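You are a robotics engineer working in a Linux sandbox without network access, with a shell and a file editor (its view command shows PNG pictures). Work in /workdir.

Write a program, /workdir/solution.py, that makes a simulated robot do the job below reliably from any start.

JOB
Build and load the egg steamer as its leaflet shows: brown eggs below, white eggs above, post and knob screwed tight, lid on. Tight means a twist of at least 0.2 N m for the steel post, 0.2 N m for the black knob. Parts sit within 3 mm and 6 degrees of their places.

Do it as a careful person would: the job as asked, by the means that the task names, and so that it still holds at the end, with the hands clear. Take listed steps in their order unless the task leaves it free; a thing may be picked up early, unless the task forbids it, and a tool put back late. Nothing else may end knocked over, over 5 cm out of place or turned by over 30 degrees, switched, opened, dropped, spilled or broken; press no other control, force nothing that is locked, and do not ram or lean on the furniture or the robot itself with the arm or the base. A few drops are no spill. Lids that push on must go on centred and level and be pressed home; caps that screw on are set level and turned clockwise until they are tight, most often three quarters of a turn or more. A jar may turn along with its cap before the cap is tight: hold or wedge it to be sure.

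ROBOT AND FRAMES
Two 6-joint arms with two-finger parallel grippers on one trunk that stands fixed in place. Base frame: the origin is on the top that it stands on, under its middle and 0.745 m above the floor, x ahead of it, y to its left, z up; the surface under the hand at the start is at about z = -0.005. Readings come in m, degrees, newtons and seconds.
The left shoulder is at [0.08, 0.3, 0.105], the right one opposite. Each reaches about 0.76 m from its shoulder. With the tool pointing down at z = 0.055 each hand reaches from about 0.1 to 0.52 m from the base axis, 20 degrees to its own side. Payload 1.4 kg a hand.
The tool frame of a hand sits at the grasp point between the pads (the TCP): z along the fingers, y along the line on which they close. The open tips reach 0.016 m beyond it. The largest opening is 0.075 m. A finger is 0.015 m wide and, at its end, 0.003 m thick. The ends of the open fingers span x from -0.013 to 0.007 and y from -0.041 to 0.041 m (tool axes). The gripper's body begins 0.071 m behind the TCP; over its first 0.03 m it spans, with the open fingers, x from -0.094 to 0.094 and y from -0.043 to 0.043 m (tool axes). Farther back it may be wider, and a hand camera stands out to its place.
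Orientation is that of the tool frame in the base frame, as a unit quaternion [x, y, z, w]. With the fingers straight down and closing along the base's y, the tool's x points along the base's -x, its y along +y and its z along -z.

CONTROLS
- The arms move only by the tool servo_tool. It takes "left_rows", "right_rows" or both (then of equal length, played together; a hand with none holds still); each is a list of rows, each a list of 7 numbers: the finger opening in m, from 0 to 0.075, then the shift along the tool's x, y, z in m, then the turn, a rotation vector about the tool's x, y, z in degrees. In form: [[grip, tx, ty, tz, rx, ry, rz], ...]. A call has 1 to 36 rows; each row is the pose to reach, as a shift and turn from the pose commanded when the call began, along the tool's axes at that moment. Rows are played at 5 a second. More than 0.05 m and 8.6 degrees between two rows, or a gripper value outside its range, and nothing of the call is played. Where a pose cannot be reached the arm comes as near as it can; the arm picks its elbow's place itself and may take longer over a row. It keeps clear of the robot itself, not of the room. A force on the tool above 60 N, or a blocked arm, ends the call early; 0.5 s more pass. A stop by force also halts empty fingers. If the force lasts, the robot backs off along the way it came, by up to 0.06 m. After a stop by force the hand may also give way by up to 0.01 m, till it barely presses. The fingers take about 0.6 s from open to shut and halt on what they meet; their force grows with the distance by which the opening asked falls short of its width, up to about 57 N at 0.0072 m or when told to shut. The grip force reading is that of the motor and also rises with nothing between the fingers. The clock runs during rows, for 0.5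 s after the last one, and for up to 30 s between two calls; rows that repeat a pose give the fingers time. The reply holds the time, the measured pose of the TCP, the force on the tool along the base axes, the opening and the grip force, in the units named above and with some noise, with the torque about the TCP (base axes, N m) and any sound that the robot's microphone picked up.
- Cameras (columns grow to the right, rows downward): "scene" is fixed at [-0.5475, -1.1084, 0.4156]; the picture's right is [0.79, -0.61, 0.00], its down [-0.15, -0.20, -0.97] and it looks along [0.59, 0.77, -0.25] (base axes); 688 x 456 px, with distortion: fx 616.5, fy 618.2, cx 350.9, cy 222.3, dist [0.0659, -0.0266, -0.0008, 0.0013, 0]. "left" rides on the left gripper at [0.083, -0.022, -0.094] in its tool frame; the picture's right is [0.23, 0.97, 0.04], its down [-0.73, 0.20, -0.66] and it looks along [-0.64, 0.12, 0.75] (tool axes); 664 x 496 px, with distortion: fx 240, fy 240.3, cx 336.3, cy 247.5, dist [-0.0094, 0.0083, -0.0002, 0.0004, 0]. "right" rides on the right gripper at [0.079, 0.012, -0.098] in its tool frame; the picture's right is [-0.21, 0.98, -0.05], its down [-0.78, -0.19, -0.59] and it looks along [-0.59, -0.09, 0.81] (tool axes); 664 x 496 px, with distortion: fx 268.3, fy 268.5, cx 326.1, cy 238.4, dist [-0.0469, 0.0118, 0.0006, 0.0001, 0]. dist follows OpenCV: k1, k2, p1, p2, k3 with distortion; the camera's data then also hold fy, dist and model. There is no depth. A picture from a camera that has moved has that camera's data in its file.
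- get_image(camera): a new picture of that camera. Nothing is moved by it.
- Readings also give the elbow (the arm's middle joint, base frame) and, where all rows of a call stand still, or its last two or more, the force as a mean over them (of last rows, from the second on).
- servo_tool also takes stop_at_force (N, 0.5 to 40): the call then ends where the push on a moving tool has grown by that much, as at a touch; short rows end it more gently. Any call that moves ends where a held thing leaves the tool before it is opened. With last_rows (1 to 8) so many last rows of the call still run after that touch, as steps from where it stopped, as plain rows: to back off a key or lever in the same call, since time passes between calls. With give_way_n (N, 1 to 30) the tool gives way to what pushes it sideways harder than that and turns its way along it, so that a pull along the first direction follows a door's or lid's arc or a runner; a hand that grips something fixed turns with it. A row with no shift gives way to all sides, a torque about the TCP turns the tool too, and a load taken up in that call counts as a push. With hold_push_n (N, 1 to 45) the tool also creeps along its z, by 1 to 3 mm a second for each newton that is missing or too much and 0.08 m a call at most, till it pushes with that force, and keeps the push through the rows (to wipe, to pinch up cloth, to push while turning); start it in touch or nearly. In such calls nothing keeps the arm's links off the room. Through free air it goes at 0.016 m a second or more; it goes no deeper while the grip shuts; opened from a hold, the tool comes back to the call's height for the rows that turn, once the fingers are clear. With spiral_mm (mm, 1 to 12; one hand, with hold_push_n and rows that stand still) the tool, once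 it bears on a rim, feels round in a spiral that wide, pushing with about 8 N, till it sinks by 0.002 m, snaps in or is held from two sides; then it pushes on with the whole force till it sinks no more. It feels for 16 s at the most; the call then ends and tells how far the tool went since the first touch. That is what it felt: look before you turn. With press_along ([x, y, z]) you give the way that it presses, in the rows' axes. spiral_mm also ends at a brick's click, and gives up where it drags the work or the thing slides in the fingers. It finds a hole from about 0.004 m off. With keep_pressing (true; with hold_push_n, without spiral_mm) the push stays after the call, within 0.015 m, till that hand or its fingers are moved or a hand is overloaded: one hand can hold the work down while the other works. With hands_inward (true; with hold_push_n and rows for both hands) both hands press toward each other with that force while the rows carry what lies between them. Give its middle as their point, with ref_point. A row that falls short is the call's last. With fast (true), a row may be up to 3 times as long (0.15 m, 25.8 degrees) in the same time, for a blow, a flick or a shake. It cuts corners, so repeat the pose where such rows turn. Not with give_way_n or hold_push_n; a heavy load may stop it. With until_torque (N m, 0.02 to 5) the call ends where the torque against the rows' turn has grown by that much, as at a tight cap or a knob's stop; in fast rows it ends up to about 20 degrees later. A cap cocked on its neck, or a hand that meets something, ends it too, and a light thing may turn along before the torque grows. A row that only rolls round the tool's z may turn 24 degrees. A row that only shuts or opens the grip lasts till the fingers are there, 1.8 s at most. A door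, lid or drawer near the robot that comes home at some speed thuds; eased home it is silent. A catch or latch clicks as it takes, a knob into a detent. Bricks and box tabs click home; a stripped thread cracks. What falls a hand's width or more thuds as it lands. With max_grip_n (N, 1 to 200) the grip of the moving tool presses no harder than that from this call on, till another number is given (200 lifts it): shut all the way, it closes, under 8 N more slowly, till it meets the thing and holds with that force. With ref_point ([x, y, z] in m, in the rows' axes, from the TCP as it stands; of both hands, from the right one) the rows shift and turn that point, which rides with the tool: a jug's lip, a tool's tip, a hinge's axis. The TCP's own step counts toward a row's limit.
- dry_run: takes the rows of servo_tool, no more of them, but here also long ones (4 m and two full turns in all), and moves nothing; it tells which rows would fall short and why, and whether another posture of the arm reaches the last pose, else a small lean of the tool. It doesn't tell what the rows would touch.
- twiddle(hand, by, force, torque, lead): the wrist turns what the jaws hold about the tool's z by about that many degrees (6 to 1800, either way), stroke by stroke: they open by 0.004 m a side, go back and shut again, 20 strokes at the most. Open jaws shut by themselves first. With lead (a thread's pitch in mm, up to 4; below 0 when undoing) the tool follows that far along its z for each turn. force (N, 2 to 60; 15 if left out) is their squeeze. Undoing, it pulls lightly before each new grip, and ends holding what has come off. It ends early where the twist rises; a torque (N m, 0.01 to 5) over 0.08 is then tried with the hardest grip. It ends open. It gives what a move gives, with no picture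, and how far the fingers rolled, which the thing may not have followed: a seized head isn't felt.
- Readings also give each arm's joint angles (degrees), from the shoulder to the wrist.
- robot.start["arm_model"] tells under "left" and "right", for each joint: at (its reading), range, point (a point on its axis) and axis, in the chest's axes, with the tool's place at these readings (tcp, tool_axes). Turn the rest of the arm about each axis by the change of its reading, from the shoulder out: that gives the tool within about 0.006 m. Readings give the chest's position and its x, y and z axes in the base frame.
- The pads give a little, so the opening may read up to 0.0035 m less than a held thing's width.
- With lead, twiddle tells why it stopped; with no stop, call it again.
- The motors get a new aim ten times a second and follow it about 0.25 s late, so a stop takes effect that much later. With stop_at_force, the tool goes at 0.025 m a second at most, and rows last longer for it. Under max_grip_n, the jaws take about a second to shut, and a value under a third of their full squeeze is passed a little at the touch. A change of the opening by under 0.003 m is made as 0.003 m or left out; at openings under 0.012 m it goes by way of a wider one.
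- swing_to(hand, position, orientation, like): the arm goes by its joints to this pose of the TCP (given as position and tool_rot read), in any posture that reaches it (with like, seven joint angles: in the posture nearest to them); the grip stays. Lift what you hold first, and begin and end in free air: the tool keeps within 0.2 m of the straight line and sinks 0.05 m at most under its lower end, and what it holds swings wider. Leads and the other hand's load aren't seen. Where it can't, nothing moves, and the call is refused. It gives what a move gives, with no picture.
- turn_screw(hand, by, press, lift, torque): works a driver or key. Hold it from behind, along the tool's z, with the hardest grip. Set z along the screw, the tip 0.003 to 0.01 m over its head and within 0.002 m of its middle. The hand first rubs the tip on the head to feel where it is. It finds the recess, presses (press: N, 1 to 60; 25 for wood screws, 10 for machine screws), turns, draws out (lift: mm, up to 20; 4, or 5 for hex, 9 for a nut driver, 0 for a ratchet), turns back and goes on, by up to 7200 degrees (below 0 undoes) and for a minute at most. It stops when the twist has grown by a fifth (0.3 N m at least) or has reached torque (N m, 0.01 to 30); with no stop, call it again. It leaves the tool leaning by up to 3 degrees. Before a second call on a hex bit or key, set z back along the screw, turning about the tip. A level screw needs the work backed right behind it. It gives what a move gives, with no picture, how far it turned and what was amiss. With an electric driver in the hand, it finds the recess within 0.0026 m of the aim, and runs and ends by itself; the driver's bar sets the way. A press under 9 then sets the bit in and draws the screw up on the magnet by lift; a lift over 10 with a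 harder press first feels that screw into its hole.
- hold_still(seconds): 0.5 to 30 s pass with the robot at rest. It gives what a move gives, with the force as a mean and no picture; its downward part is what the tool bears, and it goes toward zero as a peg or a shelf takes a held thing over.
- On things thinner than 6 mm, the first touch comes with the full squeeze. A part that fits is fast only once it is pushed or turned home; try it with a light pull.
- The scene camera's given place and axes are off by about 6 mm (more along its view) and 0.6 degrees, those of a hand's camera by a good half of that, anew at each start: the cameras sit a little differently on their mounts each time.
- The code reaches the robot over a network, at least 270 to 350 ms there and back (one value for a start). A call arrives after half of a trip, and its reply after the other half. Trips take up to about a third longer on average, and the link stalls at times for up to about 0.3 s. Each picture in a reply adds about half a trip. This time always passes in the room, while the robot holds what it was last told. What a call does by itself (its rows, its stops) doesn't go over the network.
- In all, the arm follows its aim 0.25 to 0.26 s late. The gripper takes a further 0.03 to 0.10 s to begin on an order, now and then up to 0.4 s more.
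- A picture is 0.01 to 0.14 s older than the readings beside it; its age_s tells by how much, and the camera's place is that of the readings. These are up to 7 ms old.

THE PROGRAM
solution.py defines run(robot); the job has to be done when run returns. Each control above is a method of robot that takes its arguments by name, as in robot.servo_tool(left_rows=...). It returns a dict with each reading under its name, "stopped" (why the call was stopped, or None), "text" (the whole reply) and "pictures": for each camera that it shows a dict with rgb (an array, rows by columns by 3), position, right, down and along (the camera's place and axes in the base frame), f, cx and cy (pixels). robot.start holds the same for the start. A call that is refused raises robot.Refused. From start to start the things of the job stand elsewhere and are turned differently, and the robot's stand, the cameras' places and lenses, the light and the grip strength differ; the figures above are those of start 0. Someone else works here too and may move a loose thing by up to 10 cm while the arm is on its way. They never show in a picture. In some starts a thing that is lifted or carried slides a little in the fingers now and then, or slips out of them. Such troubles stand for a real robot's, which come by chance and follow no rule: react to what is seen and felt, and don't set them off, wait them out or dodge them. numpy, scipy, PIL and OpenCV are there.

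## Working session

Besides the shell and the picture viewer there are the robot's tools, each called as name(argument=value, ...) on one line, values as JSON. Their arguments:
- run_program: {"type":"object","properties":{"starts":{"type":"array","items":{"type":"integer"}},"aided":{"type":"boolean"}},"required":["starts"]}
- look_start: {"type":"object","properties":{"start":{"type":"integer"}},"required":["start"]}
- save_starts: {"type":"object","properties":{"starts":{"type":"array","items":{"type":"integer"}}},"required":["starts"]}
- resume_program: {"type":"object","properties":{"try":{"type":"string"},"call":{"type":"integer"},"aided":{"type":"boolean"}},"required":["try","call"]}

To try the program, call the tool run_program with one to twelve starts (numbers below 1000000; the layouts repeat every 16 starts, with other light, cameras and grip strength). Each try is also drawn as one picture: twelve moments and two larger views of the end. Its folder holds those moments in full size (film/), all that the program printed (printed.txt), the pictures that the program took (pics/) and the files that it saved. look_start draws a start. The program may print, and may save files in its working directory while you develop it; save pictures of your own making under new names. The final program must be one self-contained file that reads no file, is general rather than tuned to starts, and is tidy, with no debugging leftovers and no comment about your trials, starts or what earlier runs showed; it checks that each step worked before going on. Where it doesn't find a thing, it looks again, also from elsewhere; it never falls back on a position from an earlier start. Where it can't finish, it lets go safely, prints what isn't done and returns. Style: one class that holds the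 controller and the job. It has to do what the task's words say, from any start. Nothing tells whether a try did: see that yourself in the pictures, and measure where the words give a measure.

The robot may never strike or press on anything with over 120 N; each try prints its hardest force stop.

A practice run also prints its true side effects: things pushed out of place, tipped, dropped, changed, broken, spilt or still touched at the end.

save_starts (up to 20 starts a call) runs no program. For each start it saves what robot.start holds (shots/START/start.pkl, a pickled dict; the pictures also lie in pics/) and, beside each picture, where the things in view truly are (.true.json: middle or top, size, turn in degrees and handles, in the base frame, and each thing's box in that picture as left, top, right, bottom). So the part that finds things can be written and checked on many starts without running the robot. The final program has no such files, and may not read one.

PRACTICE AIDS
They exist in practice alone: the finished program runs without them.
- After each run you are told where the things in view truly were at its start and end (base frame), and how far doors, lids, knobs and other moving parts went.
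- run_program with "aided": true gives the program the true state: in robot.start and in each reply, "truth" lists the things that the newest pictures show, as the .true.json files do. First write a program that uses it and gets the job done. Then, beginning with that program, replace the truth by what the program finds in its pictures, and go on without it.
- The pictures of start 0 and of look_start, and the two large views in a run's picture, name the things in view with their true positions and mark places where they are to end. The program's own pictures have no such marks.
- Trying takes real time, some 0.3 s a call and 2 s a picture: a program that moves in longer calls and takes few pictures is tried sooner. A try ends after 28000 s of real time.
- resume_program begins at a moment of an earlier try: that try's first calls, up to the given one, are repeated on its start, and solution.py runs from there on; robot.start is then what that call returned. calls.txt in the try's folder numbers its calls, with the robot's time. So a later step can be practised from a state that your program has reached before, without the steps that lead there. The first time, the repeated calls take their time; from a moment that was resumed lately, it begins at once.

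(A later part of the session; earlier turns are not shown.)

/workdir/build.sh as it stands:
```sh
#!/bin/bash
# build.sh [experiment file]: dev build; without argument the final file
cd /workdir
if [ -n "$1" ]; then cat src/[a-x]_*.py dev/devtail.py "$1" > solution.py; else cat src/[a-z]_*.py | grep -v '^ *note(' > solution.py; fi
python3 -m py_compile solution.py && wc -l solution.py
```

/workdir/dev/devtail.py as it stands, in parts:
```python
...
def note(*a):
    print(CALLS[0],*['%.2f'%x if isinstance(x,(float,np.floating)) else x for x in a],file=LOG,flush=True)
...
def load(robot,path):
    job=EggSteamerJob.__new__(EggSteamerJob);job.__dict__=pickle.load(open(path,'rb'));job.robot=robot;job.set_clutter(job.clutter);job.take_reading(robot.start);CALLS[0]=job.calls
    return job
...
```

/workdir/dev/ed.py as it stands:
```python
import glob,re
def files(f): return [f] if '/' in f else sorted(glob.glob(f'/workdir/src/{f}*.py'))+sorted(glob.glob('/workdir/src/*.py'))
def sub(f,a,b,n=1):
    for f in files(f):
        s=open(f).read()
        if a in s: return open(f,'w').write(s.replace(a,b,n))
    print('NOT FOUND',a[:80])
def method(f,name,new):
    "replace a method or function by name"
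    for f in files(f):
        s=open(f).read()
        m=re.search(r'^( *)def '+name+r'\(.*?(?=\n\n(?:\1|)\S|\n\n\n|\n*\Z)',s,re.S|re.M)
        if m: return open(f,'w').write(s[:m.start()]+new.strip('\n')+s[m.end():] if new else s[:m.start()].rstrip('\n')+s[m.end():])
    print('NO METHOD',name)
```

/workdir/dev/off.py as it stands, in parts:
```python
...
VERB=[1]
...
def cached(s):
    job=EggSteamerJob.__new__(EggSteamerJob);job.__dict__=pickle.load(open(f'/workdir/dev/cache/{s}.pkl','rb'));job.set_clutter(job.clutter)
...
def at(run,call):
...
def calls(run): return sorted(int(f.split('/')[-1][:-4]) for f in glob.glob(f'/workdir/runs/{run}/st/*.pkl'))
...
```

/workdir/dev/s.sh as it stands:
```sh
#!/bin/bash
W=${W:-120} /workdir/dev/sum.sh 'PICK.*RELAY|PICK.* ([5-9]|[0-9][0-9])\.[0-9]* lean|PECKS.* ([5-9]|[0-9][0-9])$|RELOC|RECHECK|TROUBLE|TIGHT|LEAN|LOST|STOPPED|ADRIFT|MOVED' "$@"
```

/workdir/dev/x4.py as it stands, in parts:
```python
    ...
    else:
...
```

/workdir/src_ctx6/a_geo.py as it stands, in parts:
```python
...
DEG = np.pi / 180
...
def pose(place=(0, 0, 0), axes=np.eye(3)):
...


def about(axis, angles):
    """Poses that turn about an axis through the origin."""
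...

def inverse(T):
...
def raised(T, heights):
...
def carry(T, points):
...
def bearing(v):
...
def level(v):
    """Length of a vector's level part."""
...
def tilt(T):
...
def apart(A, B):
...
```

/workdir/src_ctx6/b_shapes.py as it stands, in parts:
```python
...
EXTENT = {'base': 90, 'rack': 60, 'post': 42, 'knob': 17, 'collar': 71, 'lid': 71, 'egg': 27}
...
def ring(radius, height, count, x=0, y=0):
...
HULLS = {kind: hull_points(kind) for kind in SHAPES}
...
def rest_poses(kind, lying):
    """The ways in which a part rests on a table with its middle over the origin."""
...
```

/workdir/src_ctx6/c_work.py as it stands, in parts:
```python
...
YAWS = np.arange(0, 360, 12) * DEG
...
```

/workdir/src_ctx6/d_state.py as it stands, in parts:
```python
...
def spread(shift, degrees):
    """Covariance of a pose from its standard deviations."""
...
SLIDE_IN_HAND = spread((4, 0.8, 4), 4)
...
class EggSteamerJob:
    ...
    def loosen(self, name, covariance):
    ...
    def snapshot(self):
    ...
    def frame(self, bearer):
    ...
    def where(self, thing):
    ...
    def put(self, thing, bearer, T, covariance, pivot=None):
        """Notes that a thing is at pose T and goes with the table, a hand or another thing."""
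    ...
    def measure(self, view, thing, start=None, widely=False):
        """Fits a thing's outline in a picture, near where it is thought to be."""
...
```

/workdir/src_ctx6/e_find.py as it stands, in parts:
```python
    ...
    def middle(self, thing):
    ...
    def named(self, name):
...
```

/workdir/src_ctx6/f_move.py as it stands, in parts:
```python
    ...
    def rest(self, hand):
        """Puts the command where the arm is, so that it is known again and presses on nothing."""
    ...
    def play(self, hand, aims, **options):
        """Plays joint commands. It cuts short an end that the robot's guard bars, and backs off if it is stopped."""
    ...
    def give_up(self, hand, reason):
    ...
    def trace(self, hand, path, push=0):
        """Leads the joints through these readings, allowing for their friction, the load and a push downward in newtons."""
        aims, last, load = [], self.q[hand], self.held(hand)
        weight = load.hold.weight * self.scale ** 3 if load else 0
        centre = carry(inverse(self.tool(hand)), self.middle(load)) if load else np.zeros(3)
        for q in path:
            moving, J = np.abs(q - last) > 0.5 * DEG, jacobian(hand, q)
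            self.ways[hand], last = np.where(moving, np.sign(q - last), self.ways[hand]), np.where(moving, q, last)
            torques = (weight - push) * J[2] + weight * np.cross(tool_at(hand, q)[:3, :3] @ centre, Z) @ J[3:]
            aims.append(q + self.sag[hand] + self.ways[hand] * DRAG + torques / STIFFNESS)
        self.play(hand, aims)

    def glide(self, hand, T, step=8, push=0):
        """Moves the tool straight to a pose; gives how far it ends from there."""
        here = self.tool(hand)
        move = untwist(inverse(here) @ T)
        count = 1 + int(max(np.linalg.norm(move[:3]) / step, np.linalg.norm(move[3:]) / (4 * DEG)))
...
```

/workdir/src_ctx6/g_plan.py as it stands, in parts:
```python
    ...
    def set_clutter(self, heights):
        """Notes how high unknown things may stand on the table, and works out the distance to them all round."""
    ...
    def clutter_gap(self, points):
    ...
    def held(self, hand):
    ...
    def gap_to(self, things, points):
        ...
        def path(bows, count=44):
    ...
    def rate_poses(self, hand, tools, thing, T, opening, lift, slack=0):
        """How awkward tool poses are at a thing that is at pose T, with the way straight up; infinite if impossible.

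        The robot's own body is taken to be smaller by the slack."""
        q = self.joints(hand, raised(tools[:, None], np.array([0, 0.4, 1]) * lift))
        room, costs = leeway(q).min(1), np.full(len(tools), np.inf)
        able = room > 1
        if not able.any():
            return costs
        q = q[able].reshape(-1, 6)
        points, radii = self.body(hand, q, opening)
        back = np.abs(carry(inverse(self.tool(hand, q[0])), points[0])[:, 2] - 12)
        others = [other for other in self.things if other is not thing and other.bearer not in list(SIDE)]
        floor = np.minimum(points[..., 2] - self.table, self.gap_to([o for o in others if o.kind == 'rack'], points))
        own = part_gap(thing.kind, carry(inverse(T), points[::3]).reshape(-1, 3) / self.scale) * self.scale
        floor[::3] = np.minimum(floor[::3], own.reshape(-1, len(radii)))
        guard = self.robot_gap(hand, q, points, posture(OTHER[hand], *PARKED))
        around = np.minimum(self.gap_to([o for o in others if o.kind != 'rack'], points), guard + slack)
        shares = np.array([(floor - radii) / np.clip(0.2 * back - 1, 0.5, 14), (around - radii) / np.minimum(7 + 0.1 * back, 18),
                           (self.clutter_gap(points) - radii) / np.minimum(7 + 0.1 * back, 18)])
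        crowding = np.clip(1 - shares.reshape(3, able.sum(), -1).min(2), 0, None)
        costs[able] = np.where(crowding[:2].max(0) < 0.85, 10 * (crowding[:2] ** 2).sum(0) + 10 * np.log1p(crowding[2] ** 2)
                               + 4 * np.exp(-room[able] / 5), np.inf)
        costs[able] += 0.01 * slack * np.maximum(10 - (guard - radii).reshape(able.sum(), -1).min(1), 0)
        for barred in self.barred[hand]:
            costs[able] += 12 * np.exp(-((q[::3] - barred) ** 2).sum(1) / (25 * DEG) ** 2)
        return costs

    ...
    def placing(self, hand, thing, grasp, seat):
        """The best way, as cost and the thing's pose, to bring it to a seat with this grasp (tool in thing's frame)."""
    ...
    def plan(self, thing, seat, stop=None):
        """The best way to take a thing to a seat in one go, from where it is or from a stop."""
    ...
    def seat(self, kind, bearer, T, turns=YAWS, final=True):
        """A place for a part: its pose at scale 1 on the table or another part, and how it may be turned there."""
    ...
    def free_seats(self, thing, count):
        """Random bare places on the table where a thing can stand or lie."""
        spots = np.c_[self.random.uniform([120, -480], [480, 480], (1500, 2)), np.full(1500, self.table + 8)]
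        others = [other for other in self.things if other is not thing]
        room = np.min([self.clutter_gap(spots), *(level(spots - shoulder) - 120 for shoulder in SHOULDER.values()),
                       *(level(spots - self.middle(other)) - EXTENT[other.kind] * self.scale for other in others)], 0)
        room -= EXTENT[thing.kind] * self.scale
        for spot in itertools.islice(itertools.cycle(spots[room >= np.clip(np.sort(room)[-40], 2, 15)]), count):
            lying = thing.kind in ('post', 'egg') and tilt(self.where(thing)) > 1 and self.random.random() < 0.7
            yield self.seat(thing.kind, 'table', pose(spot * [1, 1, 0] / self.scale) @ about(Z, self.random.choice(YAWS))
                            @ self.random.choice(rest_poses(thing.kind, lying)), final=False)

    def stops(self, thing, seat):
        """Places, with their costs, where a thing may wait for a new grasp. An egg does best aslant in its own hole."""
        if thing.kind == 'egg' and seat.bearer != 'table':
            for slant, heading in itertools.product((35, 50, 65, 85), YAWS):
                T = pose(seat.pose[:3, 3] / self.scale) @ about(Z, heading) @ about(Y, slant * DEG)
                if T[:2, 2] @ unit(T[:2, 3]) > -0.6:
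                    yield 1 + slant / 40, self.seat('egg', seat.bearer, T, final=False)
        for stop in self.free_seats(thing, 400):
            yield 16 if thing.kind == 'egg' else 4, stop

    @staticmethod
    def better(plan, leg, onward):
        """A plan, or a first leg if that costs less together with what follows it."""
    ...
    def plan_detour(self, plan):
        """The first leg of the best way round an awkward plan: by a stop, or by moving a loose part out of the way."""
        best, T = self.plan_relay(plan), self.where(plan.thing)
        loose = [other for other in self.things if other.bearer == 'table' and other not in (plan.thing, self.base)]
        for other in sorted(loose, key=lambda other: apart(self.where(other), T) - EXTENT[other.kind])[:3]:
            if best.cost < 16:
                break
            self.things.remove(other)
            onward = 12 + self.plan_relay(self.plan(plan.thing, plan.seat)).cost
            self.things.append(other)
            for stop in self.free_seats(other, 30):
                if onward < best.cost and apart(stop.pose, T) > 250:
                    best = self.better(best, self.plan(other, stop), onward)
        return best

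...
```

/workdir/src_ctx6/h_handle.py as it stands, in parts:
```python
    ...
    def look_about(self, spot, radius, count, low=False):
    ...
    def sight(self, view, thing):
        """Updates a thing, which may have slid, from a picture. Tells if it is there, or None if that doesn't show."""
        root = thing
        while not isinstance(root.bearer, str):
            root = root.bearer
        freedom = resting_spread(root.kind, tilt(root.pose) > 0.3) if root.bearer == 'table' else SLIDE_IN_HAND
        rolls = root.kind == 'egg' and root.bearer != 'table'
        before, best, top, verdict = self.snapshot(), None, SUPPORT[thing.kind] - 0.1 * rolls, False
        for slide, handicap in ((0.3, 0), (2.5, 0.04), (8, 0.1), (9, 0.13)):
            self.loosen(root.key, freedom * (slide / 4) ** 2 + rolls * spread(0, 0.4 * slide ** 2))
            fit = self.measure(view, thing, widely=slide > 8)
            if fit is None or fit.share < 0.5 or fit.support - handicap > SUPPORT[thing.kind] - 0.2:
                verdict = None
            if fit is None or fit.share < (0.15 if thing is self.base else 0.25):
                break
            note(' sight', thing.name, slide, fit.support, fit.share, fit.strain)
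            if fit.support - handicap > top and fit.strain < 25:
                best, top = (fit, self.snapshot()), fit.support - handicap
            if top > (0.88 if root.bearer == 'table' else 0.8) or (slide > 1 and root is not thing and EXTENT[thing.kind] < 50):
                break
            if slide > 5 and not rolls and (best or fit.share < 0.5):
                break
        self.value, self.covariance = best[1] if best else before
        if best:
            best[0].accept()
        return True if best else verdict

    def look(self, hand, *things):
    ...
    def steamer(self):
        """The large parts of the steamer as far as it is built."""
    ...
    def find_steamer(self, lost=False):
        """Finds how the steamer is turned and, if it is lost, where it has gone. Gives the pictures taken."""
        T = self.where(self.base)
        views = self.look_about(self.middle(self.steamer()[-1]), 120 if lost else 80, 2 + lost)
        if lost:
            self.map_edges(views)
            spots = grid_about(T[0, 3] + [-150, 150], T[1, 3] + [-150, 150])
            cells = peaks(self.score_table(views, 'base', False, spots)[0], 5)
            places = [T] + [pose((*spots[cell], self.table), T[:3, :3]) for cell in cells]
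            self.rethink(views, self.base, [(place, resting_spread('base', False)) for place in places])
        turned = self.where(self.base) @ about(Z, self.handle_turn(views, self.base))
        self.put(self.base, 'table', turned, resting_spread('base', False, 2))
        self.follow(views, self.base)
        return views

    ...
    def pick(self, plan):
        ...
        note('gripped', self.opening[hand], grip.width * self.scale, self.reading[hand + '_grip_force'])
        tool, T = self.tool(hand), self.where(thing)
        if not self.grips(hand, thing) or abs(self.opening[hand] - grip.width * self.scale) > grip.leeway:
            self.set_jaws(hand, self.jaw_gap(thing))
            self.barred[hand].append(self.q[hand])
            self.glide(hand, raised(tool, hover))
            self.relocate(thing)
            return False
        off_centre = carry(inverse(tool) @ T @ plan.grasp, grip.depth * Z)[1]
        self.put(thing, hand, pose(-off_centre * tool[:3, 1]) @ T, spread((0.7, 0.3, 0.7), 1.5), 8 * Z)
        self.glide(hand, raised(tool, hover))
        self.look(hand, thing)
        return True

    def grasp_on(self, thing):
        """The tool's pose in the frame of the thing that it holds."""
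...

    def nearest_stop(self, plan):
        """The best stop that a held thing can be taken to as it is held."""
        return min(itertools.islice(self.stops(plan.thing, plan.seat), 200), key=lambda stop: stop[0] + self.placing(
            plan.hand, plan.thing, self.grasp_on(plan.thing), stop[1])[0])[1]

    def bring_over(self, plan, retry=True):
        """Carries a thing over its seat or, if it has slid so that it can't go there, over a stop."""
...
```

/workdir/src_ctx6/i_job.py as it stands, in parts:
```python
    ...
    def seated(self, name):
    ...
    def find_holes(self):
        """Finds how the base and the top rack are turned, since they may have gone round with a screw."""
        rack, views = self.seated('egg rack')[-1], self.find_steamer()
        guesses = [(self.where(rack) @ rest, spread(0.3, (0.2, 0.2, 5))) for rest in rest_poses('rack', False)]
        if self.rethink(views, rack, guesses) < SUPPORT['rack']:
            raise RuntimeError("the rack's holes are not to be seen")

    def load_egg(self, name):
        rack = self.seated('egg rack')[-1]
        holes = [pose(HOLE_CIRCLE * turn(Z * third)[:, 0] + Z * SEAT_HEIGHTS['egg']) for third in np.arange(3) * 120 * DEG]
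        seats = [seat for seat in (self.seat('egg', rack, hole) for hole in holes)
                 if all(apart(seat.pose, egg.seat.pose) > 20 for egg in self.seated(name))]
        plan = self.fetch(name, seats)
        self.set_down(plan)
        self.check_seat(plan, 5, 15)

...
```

```bash
cd /workdir/dev && export OMP_NUM_THREADS=1 OPENBLAS_NUM_THREADS=1 && cat > g8.py <<'E'
from off import *
VERB[0]=0
R=[]
for run in sys.argv[2:]:
  for call in calls(run):
    d,c,sway,truth=pickle.load(open(f'/workdir/runs/{run}/st/%03d.pkl'%call,'rb'))
    if not any(t.bearer==c and t.kind=='egg' for t in d['things']): continue
    try: j,v=at(run,call)
    except Exception as e: print('skip',run,call,e);continue
    t=j.held(c);o=[o for o in truth or [] if o['name']==t.name]
    if not o: continue
    o=min(o,key=lambda o:np.linalg.norm(np.multiply(o['centre'],1000)-j.middle(t)));tc=np.multiply(o['centre'],1000)
    row=[run,call,t.name,o['tilt'],tilt(j.where(t))/DEG,np.linalg.norm(j.middle(t)-tc)]
    for slide in (.3,2.5,8,9):
        j.loosen(t.key,SLIDE_IN_HAND*(slide/4)**2+spread(0,.4*slide**2))
        fit=j.measure(v,t,widely=slide>8)
        if fit is None: break
        b=j.snapshot();fit.accept();row.append((fit.support,fit.share,fit.strain,tilt(j.where(t))/DEG,np.linalg.norm(j.middle(t)-tc),fit.closeness));j.value,j.covariance=b
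    R.append(row)
pickle.dump(R,open(sys.argv[1],'wb'))
E
(python3 g8.py /tmp/e1.pkl 024_start51 024_start57 025_start52 026_start50 026_start53 > /tmp/e1.log 2>&1 &
python3 g8.py /tmp/e2.pkl 026_start54 026_start56 026_start59 028_start47 023_start57 > /tmp/e2.log 2>&1; wait); tail -3 /tmp/e?.log
cat > g9.py <<'E'
import pickle
R=pickle.load(open('/tmp/e1.pkl','rb'))+pickle.load(open('/tmp/e2.pkl','rb'))
print(len(R))
for r in R:
    if len(r)>6 and (r[6][0]<.8 or abs(r[4]-r[3])>6):
        print(r[0][:3],r[0][-2:],r[1],r[2][0],'true %d prior %d %.1f'%tuple(r[3:6]),'sh %.2f'%r[6][1],' | '.join('%.2f %.2f s%2d t%2d e%.1f'%(x[0],x[5],x[2],x[3],x[4]) for x in r[6:]))
E
python3 g9.py
```

```text
223
024 51 661 w true 2 prior 0 18.2 sh 0.68 0.10 0.07 s 1 t 0 e18.9 | 0.12 0.09 s 0 t 0 e19.9 | 0.28 0.21 s 0 t10 e20.1 | 0.85 0.73 s 1 t 4 e3.9
024 51 706 w true 96 prior 95 3.2 sh 0.62 0.76 0.58 s 0 t95 e3.0 | 0.76 0.59 s 0 t95 e2.8 | 0.76 0.61 s 0 t101 e3.1 | 0.76 0.62 s 0 t102 e3.2
024 51 708 w true 90 prior 90 1.4 sh 0.60 0.78 0.54 s 1 t90 e1.5 | 0.89 0.60 s 0 t90 e1.5 | 0.86 0.73 s 0 t99 e2.2 | 0.87 0.73 s 0 t99 e2.2
024 51 735 w true 96 prior 86 1.5 sh 0.73 0.93 0.54 s 1 t86 e1.7 | 0.86 0.58 s 0 t88 e1.8 | 0.81 0.67 s 0 t98 e2.2 | 0.81 0.67 s 0 t98 e2.2
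024 51 738 w true 10 prior 0 2.9 sh 0.73 0.84 0.62 s 0 t 0 e3.0 | 0.84 0.64 s 0 t 1 e2.9 | 0.79 0.69 s 0 t 8 e2.4 | 0.81 0.69 s 0 t 7 e2.5
024 51 741 w true 9 prior 0 4.3 sh 0.38 0.96 0.72 s 0 t 0 e4.2 | 1.00 0.89 s 0 t 1 e2.6 | 0.95 0.95 s 0 t11 e3.2 | 0.95 0.95 s 0 t11 e3.2
024 57 240 b true 5 prior 0 2.4 sh 0.40 0.58 0.31 s 3 t 0 e2.0 | 0.91 0.79 s 1 t 3 e1.5 | 0.95 0.84 s 0 t 5 e1.3 | 0.95 0.84 s 0 t 5 e1.3
024 57 702 w true 1 prior 0 0.8 sh 0.70 0.67 0.50 s 1 t 0 e1.0 | 0.67 0.53 s 0 t 1 e1.0 | 0.56 0.42 s 0 t22 e4.1 | 0.60 0.47 s 0 t21 e4.0
024 57 726 w true 1 prior 0 2.1 sh 0.65 0.74 0.59 s 1 t 0 e1.8 | 0.79 0.62 s 1 t 1 e1.0 | 0.82 0.68 s 0 t 4 e2.4 | 0.83 0.67 s 0 t 4 e2.4
024 57 729 w true 1 prior 0 1.6 sh 0.65 0.69 0.53 s 1 t 0 e1.8 | 0.85 0.61 s 2 t 5 e2.1 | 0.90 0.67 s 0 t 9 e1.8 | 0.90 0.66 s 0 t 9 e1.8
025 52 281 b true 2 prior 0 2.4 sh 0.60 0.78 0.67 s 0 t 0 e2.4 | 0.81 0.69 s 0 t 0 e2.3 | 0.89 0.76 s 0 t 6 e2.7 | 0.89 0.76 s 0 t 6 e2.7
025 52 838 w true 2 prior 0 1.4 sh 0.72 0.79 0.70 s 0 t 0 e1.3 | 0.81 0.74 s 0 t 1 e1.3 | 0.71 0.61 s 0 t 7 e4.1 | 0.81 0.68 s 0 t 7 e2.9
025 52 864 w true 4 prior 0 3.3 sh 0.73 0.43 0.29 s 2 t 0 e2.9 | 0.80 0.66 s 2 t 4 e1.5 | 0.86 0.58 s 0 t 9 e2.4 | 0.86 0.58 s 0 t 9 e2.5
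025 52 869 w true 9 prior 0 2.0 sh 0.72 0.93 0.85 s 1 t 2 e1.7 | 0.91 0.84 s 0 t 3 e1.7 | 0.88 0.83 s 0 t 4 e1.4 | 0.88 0.83 s 0 t 4 e1.4
025 52 872 w true 7 prior 0 2.6 sh 0.65 0.79 0.72 s 0 t 0 e2.7 | 0.79 0.73 s 0 t 1 e2.8 | 0.72 0.54 s 0 t 7 e2.6 | 0.80 0.74 s 0 t 1 e2.7
026 50 244 b true 3 prior 0 20.1 sh 0.63 0.21 0.17 s 1 t 1 e19.8 | 0.29 0.25 s 1 t 2 e18.6 | 0.27 0.21 s 0 t15 e19.4 | 1.00 0.90 s 2 t 3 e1.3
026 50 250 b true 1 prior 0 0.7 sh 0.82 0.73 0.68 s 0 t 0 e0.8 | 0.78 0.63 s 2 t 4 e2.2 | 0.80 0.66 s 0 t 5 e1.8 | 0.80 0.66 s 0 t 5 e1.8
026 53 306 b true 1 prior 0 1.5 sh 0.72 0.79 0.66 s 0 t 0 e1.4 | 0.77 0.65 s 0 t 1 e1.4 | 0.79 0.66 s 0 t 1 e1.5 | 0.79 0.66 s 0 t 1 e1.5
026 53 714 w true 2 prior 0 1.1 sh 0.70 0.74 0.65 s 0 t 0 e1.1 | 0.78 0.64 s 0 t 0 e1.3 | 0.70 0.56 s 0 t 8 e2.6 | 0.76 0.64 s 0 t 0 e1.3
026 53 778 w true 97 prior 90 3.3 sh 0.62 0.92 0.76 s10 t91 e1.6 | 0.92 0.83 s 2 t92 e0.9 | 0.92 0.86 s 0 t98 e0.8 | 0.95 0.88 s 0 t97 e0.9
026 53 781 w true 6 prior 0 1.6 sh 0.63 0.68 0.51 s 3 t 1 e1.0 | 0.70 0.59 s 1 t 2 e1.2 | 0.74 0.62 s 0 t10 e0.9 | 0.68 0.61 s 0 t17 e2.0
026 53 824 w true 4 prior 4 1.3 sh 0.72 0.72 0.65 s 0 t 3 e1.1 | 0.72 0.66 s 0 t 2 e1.1 | 0.71 0.66 s 0 t 1 e1.3 | 0.73 0.56 s 0 t22 e4.3
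026 53 826 w true 1 prior 1 2.1 sh 0.72 0.63 0.53 s 0 t 0 e2.1 | 0.60 0.52 s 0 t 0 e2.0 | 0.57 0.50 s 0 t 2 e2.3 | 0.57 0.50 s 0 t 2 e2.3
026 53 829 w true 1 prior 0 2.3 sh 0.57 0.68 0.54 s 0 t 0 e2.3 | 0.68 0.54 s 0 t 0 e2.3 | 0.62 0.45 s 0 t 6 e3.6 | 0.67 0.49 s 1 t26 e11.6
026 54 770 w true 1 prior 0 1.7 sh 0.70 0.60 0.43 s 0 t 0 e1.7 | 0.64 0.56 s 4 t 4 e5.0 | 0.60 0.51 s 0 t 8 e9.2 | 0.71 0.50 s 1 t28 e12.3
026 54 793 w true 1 prior 0 1.3 sh 0.75 0.69 0.54 s 0 t 0 e1.4 | 0.79 0.54 s 1 t 4 e1.7 | 0.84 0.64 s 0 t 8 e2.8 | 0.84 0.64 s 0 t 8 e2.8
026 54 826 w true 0 prior 0 0.5 sh 0.63 0.79 0.67 s 1 t 0 e0.3 | 0.77 0.68 s 0 t 0 e0.6 | 0.79 0.66 s 0 t 3 e0.6 | 0.81 0.69 s 0 t 3 e0.7
026 54 880 w true 1 prior 0 2.0 sh 0.70 0.60 0.49 s 0 t 0 e2.1 | 0.60 0.49 s 0 t 0 e2.2 | 0.59 0.49 s 0 t 3 e3.5 | 0.71 0.50 s 0 t 5 e2.5
026 56 331 b true 93 prior 98 14.4 sh 0.70 0.14 0.08 s 0 t98 e14.3 | 0.19 0.14 s 1 t97 e14.5 | 0.28 0.23 s 0 t88 e17.1 | 1.00 0.83 s 1 t94 e2.8
026 56 340 b true 37 prior 35 1.6 sh 0.65 0.77 0.62 s 0 t36 e1.6 | 0.79 0.69 s 0 t38 e1.7 | 0.77 0.69 s 0 t40 e1.9 | 0.77 0.69 s 0 t40 e1.9
026 56 395 b true 1 prior 0 1.9 sh 0.72 0.79 0.64 s 0 t 0 e1.9 | 0.81 0.68 s 0 t 0 e1.8 | 0.77 0.68 s 0 t22 e2.2 | 0.77 0.69 s 0 t23 e2.3
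026 56 872 w true 2 prior 1 1.9 sh 0.53 0.62 0.53 s 0 t 0 e1.8 | 0.91 0.60 s 0 t 2 e2.0 | 0.87 0.74 s 0 t 7 e3.6 | 0.87 0.74 s 0 t 7 e3.7
026 56 907 w true 1 prior 0 2.0 sh 0.57 0.76 0.62 s 0 t 0 e2.0 | 0.79 0.66 s 0 t 1 e2.0 | 0.80 0.69 s 0 t 5 e2.9 | 0.83 0.69 s 0 t 6 e2.9
026 56 927 w true 96 prior 96 2.2 sh 0.75 0.69 0.50 s 0 t96 e2.2 | 0.73 0.53 s 1 t95 e2.6 | 0.59 0.44 s 1 t67 e4.2 | 0.78 0.45 s 0 t76 e8.8
026 56 929 w true 3 prior 1 1.7 sh 0.75 0.78 0.48 s 4 t 2 e1.7 | 0.80 0.66 s 1 t 3 e1.9 | 0.89 0.82 s 1 t31 e3.5 | 0.89 0.82 s 0 t30 e3.5
026 56 932 w true 33 prior 0 3.5 sh 0.73 0.91 0.76 s 0 t 0 e3.5 | 0.87 0.75 s 0 t 1 e3.2 | 0.87 0.75 s 0 t 1 e3.2 | 0.87 0.74 s 0 t 1 e3.2
026 56 937 w true 33 prior 0 3.2 sh 0.62 0.84 0.79 s 0 t 0 e3.3 | 0.86 0.80 s 0 t 0 e3.4 | 0.86 0.81 s 0 t 2 e3.7 | 0.86 0.81 s 0 t 2 e3.8
026 56 1006 w true 2 prior 0 1.5 sh 0.52 0.65 0.52 s 0 t 0 e1.6 | 0.71 0.55 s 0 t 1 e1.8 | 0.77 0.63 s 0 t10 e3.9 | 0.74 0.58 s 0 t10 e3.9
026 56 1009 w true 11 prior 0 3.0 sh 0.53 0.94 0.84 s 1 t 2 e2.3 | 0.97 0.92 s 1 t 4 e2.1 | 1.00 0.98 s 0 t 6 e1.7 | 1.00 0.98 s 0 t 6 e1.7
026 56 1012 w true 9 prior 0 3.7 sh 0.42 0.96 0.90 s 0 t 1 e3.5 | 0.96 0.93 s 0 t 2 e3.2 | 0.96 0.95 s 0 t 3 e2.8 | 0.96 0.95 s 0 t 3 e2.7
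026 59 312 b true 1 prior 0 1.8 sh 0.67 0.68 0.57 s 0 t 0 e1.8 | 0.81 0.68 s 5 t 5 e4.6 | 0.86 0.74 s 0 t 6 e4.5 | 0.89 0.76 s 0 t 6 e4.5
026 59 344 b true 1 prior 0 1.1 sh 0.60 0.75 0.62 s 0 t 0 e1.1 | 0.80 0.68 s 0 t 0 e1.1 | 0.80 0.66 s 0 t 1 e1.1 | 0.80 0.66 s 0 t23 e6.2
026 59 369 b true 1 prior 0 2.0 sh 0.63 0.79 0.69 s 0 t 0 e2.0 | 0.82 0.70 s 0 t 0 e1.9 | 0.82 0.70 s 0 t 1 e1.9 | 0.82 0.70 s 0 t 1 e1.9
026 59 409 b true 1 prior 0 2.4 sh 0.57 0.71 0.60 s 0 t 0 e2.3 | 0.65 0.60 s 1 t 2 e3.7 | 0.79 0.73 s 0 t 8 e5.6 | 0.81 0.74 s 0 t 8 e5.6
026 59 780 w true 2 prior 0 1.1 sh 0.72 0.51 0.40 s 0 t 0 e1.3 | 0.51 0.41 s 0 t 1 e1.7 | 0.59 0.41 s 0 t10 e7.2 | 0.67 0.44 s 0 t16 e3.5
028 47 1064 w true 2 prior 0 3.1 sh 0.72 0.77 0.62 s 0 t 0 e3.3 | 0.79 0.63 s 0 t 0 e3.5 | 0.71 0.53 s 0 t 9 e5.5 | 0.68 0.53 s 0 t10 e5.4
028 47 1087 w true 1 prior 0 3.8 sh 0.72 0.79 0.66 s 2 t 1 e3.3 | 0.79 0.68 s 0 t 2 e3.4 | 0.79 0.68 s 0 t 3 e3.6 | 0.79 0.68 s 0 t 3 e3.6
028 47 1089 w true 4 prior 0 2.6 sh 0.52 0.45 0.39 s 4 t 1 e2.8 | 0.67 0.62 s 0 t 1 e1.4 | 0.73 0.58 s 0 t12 e5.0 | 0.73 0.58 s 0 t12 e5.2
028 47 1092 w true 15 prior 0 5.7 sh 0.62 0.95 0.76 s 3 t 4 e4.7 | 0.95 0.85 s 2 t 7 e4.1 | 0.97 0.91 s 0 t 9 e3.3 | 0.97 0.91 s 0 t 9 e3.3
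028 47 1096 w true 10 prior 0 5.0 sh 0.57 0.97 0.82 s 0 t 1 e4.6 | 0.97 0.88 s 0 t 3 e4.1 | 0.97 0.91 s 0 t 6 e3.2 | 1.00 0.94 s 0 t 6 e3.1
023 57 294 b true 2 prior 0 0.8 sh 0.40 0.79 0.69 s 0 t 0 e0.8 | 0.75 0.70 s 0 t 0 e0.8 | 0.84 0.71 s 0 t 0 e0.3 | 0.84 0.73 s 0 t 0 e0.3
023 57 318 b true 114 prior 72 15.2 sh 0.58 0.46 0.27 s 1 t73 e14.9 | 0.65 0.58 s 4 t70 e11.6 | 0.59 0.54 s 1 t80 e10.2 | 0.72 0.59 s 0 t68 e11.9
023 57 321 b true 40 prior 0 15.7 sh 0.55 0.30 0.20 s 1 t 1 e15.9 | 0.33 0.20 s 0 t 1 e15.6 | 0.49 0.34 s 3 t40 e7.2 | 0.74 0.51 s 1 t21 e7.6
023 57 325 b true 41 prior 0 16.4 sh 0.57 0.29 0.18 s 2 t 0 e16.6 | 0.30 0.22 s 0 t 0 e17.8 | 0.31 0.22 s 2 t29 e10.0 | 0.65 0.51 s 2 t30 e8.2tail: option used in invalid context -- 3
```

```bash
cd /workdir && PYTHONPATH=dev python3 - <<'E'
from ed import *
# f
sub('h','''            if top > (0.88 if root.bearer == 'table' else 0.8) or (slide > 1 and root is not thing and EXTENT[thing.kind] < 50):
                break
            if slide > 5 and not rolls and (best or fit.share < 0.5):
                break
''','''            stays = fit.support > 0.5 if rolls else root is not thing and EXTENT[thing.kind] < 50
            if top > (0.88 if root.bearer == 'table' else 0.8) or (slide > 1 and stays):
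                break
            if slide > 5 and not rolls and (best or fit.share < 0.5):
                break
''')
# b
sub('h',"self.look_about(self.middle(self.steamer()[-1]), 120 if lost else 80, 2 + lost)","self.look_about(self.middle(self.base), 120 if lost else 95, 2 + lost)")
sub('i',"""        rack, views = self.seated('egg rack')[-1], self.find_steamer()
""","""        rack = self.seated('egg rack')[-1]
        views = self.find_steamer() + self.look_about(self.middle(rack), 70, 2)
""")
# c
sub('g',"floor[::3] = np.minimum(floor[::3], own.reshape(-1, len(radii)))","floor[::3] = np.minimum(floor[::3], own.reshape(-1, len(radii)) + 3 * (thing.bearer == hand))")
# d
sub('g','''        """Random bare places on the table where a thing can stand or lie."""''','''        """Random bare places on the table where a thing can stand or lie, with their costs, the roomy ones first."""''')
sub('g','''        room -= EXTENT[thing.kind] * self.scale
        for spot in itertools.islice(itertools.cycle(spots[room >= np.clip(np.sort(room)[-40], 2, 15)]), count):
            lying = thing.kind in ('post', 'egg') and tilt(self.where(thing)) > 1 and self.random.random() < 0.7
            yield self.seat(thing.kind, 'table', pose(spot * [1, 1, 0] / self.scale) @ about(Z, self.random.choice(YAWS))
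                            @ self.random.choice(rest_poses(thing.kind, lying)), final=False)
''','''        lack = np.maximum(EXTENT[thing.kind] * self.scale + 15 - room, 0)
        for i in itertools.islice(itertools.cycle(np.argsort(lack)[:(lack < 13).sum()]), count):
            lying = thing.kind in ('post', 'egg') and tilt(self.where(thing)) > 1 and self.random.random() < 0.7
            T = about(Z, self.random.choice(YAWS)) @ self.random.choice(rest_poses(thing.kind, lying))
            yield lack[i] / 3, self.seat(thing.kind, 'table', pose(spots[i] * [1, 1, 0] / self.scale) @ T, final=False)
''')
sub('g','''        for stop in self.free_seats(thing, 400):
            yield 16 if thing.kind == 'egg' else 4, stop
''','''        for cost, stop in self.free_seats(thing, 400):
            yield cost + (16 if thing.kind == 'egg' else 4), stop
''')
sub('g','''            for stop in self.free_seats(other, 30):
                if onward < best.cost and apart(stop.pose, T) > 250:
                    best = self.better(best, self.plan(other, stop), onward)
''','''            for cost, stop in self.free_seats(other, 30):
                if onward + cost < best.cost and apart(stop.pose, T) > 250:
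                    best = self.better(best, self.plan(other, stop), onward + cost)
''')
method('h','nearest_stop','''
    def nearest_stop(self, plan):
        """The best stop that a held thing can be taken to as it is held, or else the place that it came from."""
        stops = [(30, plan.origin), *itertools.islice(self.stops(plan.thing, plan.seat), 300)]
        return min(stops, key=lambda stop: stop[0] + self.placing(plan.hand, plan.thing, self.grasp_on(plan.thing), stop[1])[0])[1]
''')
# a
sub('h','''        off_centre = carry(inverse(tool) @ T @ plan.grasp, grip.depth * Z)[1]
        self.put(thing, hand, pose(-off_centre * tool[:3, 1]) @ T, spread((0.7, 0.3, 0.7), 1.5), 8 * Z)
        self.glide(hand, raised(tool, hover))
        self.look(hand, thing)
        return True
''','''        plan.origin = self.seat(thing.kind, thing.bearer, pose(thing.pose[:3, 3] / self.scale, thing.pose[:3, :3]), final=False)
        off_centre = carry(inverse(tool) @ T @ plan.grasp, grip.depth * Z)[1]
        self.put(thing, hand, pose(-off_centre * tool[:3, 1]) @ T, spread((0.7, 0.3, 0.7), 1.5), 8 * Z)
        self.lift(hand, thing, hover)
        self.look(hand, thing)
        return True

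    def lift(self, hand, thing, height):
        """Lifts a thing that was just gripped. A wide one is first drawn out from under whatever overhangs its rim."""
        tool, others = self.tool(hand), [other for other in self.things if other is not thing]
        shifts = np.vstack([0 * Z] + [ring(radius, 0, 16)[:, :3] for radius in (6, 12, 20) if EXTENT[thing.kind] > 50])
        hulls = carry(raised(self.where(thing), np.linspace(3, height + 20, 8)), HULLS[thing.kind] * self.scale)
        points = hulls.reshape(-1, 3) + shifts[:, None]
        merits = np.minimum(self.gap_to(others, points).min(1), 9) + 0.3 * np.minimum(self.clutter_gap(points).min(1), 5)
        shift = shifts[np.argmax(merits - 0.2 * level(shifts))]
        if shift.any():
            note('DRAWN ASIDE', thing.name, shift, merits[0], merits.max())
            self.glide(hand, pose(shift + 4 * Z) @ tool, step=4)
        self.glide(hand, pose(shift + height * Z) @ tool)
''')
# e
sub('f','''        self.play(hand, aims)

    def glide''','''        self.play(hand, aims)
        if np.abs(self.q[hand] - path[-1]).max() > 9 * DEG:
            self.rest(hand)
            self.give_up(hand, 'did not get where it was sent')

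    def glide''')
E
grep -n "def raised" -A4 src/a_geo.py; grep -n "def hull_points" -A14 src/b_shapes.py;  grep -n "gripped\|PICK" runs/028_start47/notes.txt | tail -8; sed -i 's/ADRIFT|MOVED/ADRIFT|MOVED|ASIDE/' dev/s.sh
```

```text
51:def raised(T, heights):
52-    return pose(np.multiply.outer(heights, Z)) @ T
53-
54-
55-def twist(v):
93:def hull_points(kind):
94-    """Points on a part's outside."""
95-    if kind == 'egg':
96-        return np.vstack([ring(r, z, 12) for r, z in ((6, -26.3), (16, -17.5), (20.8, -2), (17, 14), (6, 26))])[:, :3]
97-    return np.vstack([ring(outer, z, 24 if outer > 40 else 6)
98-                      for _, outer, *ends in SHAPES[kind]['solids'] + SHAPES[kind].get('glass', []) for z in ends])[:, :3]
99-
100-
101-HULLS = {kind: hull_points(kind) for kind in SHAPES}
102-
103-
104-def hidden(points, eye, solids, skin=0.6):
105-    """Which points lie behind one of the solid rings."""
106-    rays = eye - points + 1e-9
107-    a, b, c = (rays[:, :2] ** 2).sum(1), (points * rays)[:, :2].sum(1), (points[:, :2] ** 2).sum(1)
1205:1154 gripped 43.00 43.64 12.00
1273:1181 PICK glass lid left 0.40 lean 32.00 
1300:1196 gripped 27.40 27.49 44.30
1417:1232 PICK glass lid right 0.48 lean 40.00 
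1432:1242 PICK glass lid left 0.48 lean 40.00 
1458:1257 gripped 27.30 27.49 45.90
1572:1330 PICK glass lid left 0.47 lean 32.00 
1596:1342 gripped 27.40 27.49 43.90
```

```bash
cd /workdir && PYTHONPATH=dev python3 - <<'E'
from ed import *
sub('h','''        plan.origin = self.seat(thing.kind, thing.bearer, pose(thing.pose[:3, 3] / self.scale, thing.pose[:3, :3]), final=False)
''','''        origin = inverse(self.frame(thing.bearer)) @ T
        plan.origin = self.seat(thing.kind, thing.bearer, pose(origin[:3, 3] / self.scale, origin[:3, :3]), final=False)
''')
E
cd dev; export OMP_NUM_THREADS=1 OPENBLAS_NUM_THREADS=1; cat > g10.py <<'E'
from off import *
run='028_start47'
c=[c for c in calls(run) if c<1196][-1];j,v=at(run,c)
d=pickle.load(open(sorted(glob.glob(f'/workdir/runs/{run}/job_*'))[-1],'rb'));j.set_clutter(d['clutter'])
t=j.named('glass lid')[0];print(c,j.middle(t),j.middle(j.base),bearing(j.where(j.base)[:3,0])/DEG,[(o['name'],o['centre'],o['yaw']) for o in v.truth if o['name'] in('glass lid','steamer base')])
j.glide=lambda h,T,step=8:print('glide',T[:3,3]-j.tool(h)[:3,3])
t0=time.time();j.lift('left',t,26);print(time.time()-t0)
for s in list(range(15))+[31]:
    j=cached(s);j.glide=lambda *a,**k:0;print(s)
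    for t in j.things:
        if t.kind!='base': j.lift('left',t,26)
E
python3 g10.py
```

```text
1194 [467.99  31.43  32.88] [303.99  15.12  13.9 ] -36.35505683831354 [('steamer base', [0.307, 0.015, 0.022], -158.0), ('glass lid', [0.47, 0.031, 0.033], 88.0)]
glide [ 0.  0. 26.]
0.0441741943359375
0
1
DRAWN ASIDE egg rack [5.88 1.17 0.  ] 9.19 10.50
2
3
4
5
6
7
8
9
10
11
12
13
14
31
```

```bash
cd /workdir && PYTHONPATH=dev python3 - <<'E'
from ed import *
sub('h','''        self.lift(hand, thing, hover)
''','''        self.lift(hand, thing, hover, aside=plan.origin.bearer == 'table' and EXTENT[thing.kind] > 50)
''')
sub('h','''    def lift(self, hand, thing, height):
        """Lifts a thing that was just gripped. A wide one is first drawn out from under whatever overhangs its rim."""''','''    def lift(self, hand, thing, height, aside):
        """Lifts a thing that was just gripped. It may first be drawn aside, out from under whatever overhangs its rim."""''')
sub('h',"for radius in (6, 12, 20) if EXTENT[thing.kind] > 50])","for radius in (6, 12, 20) if aside])")
E
./build.sh dev/x4.py
```

```text
2151 solution.py
```

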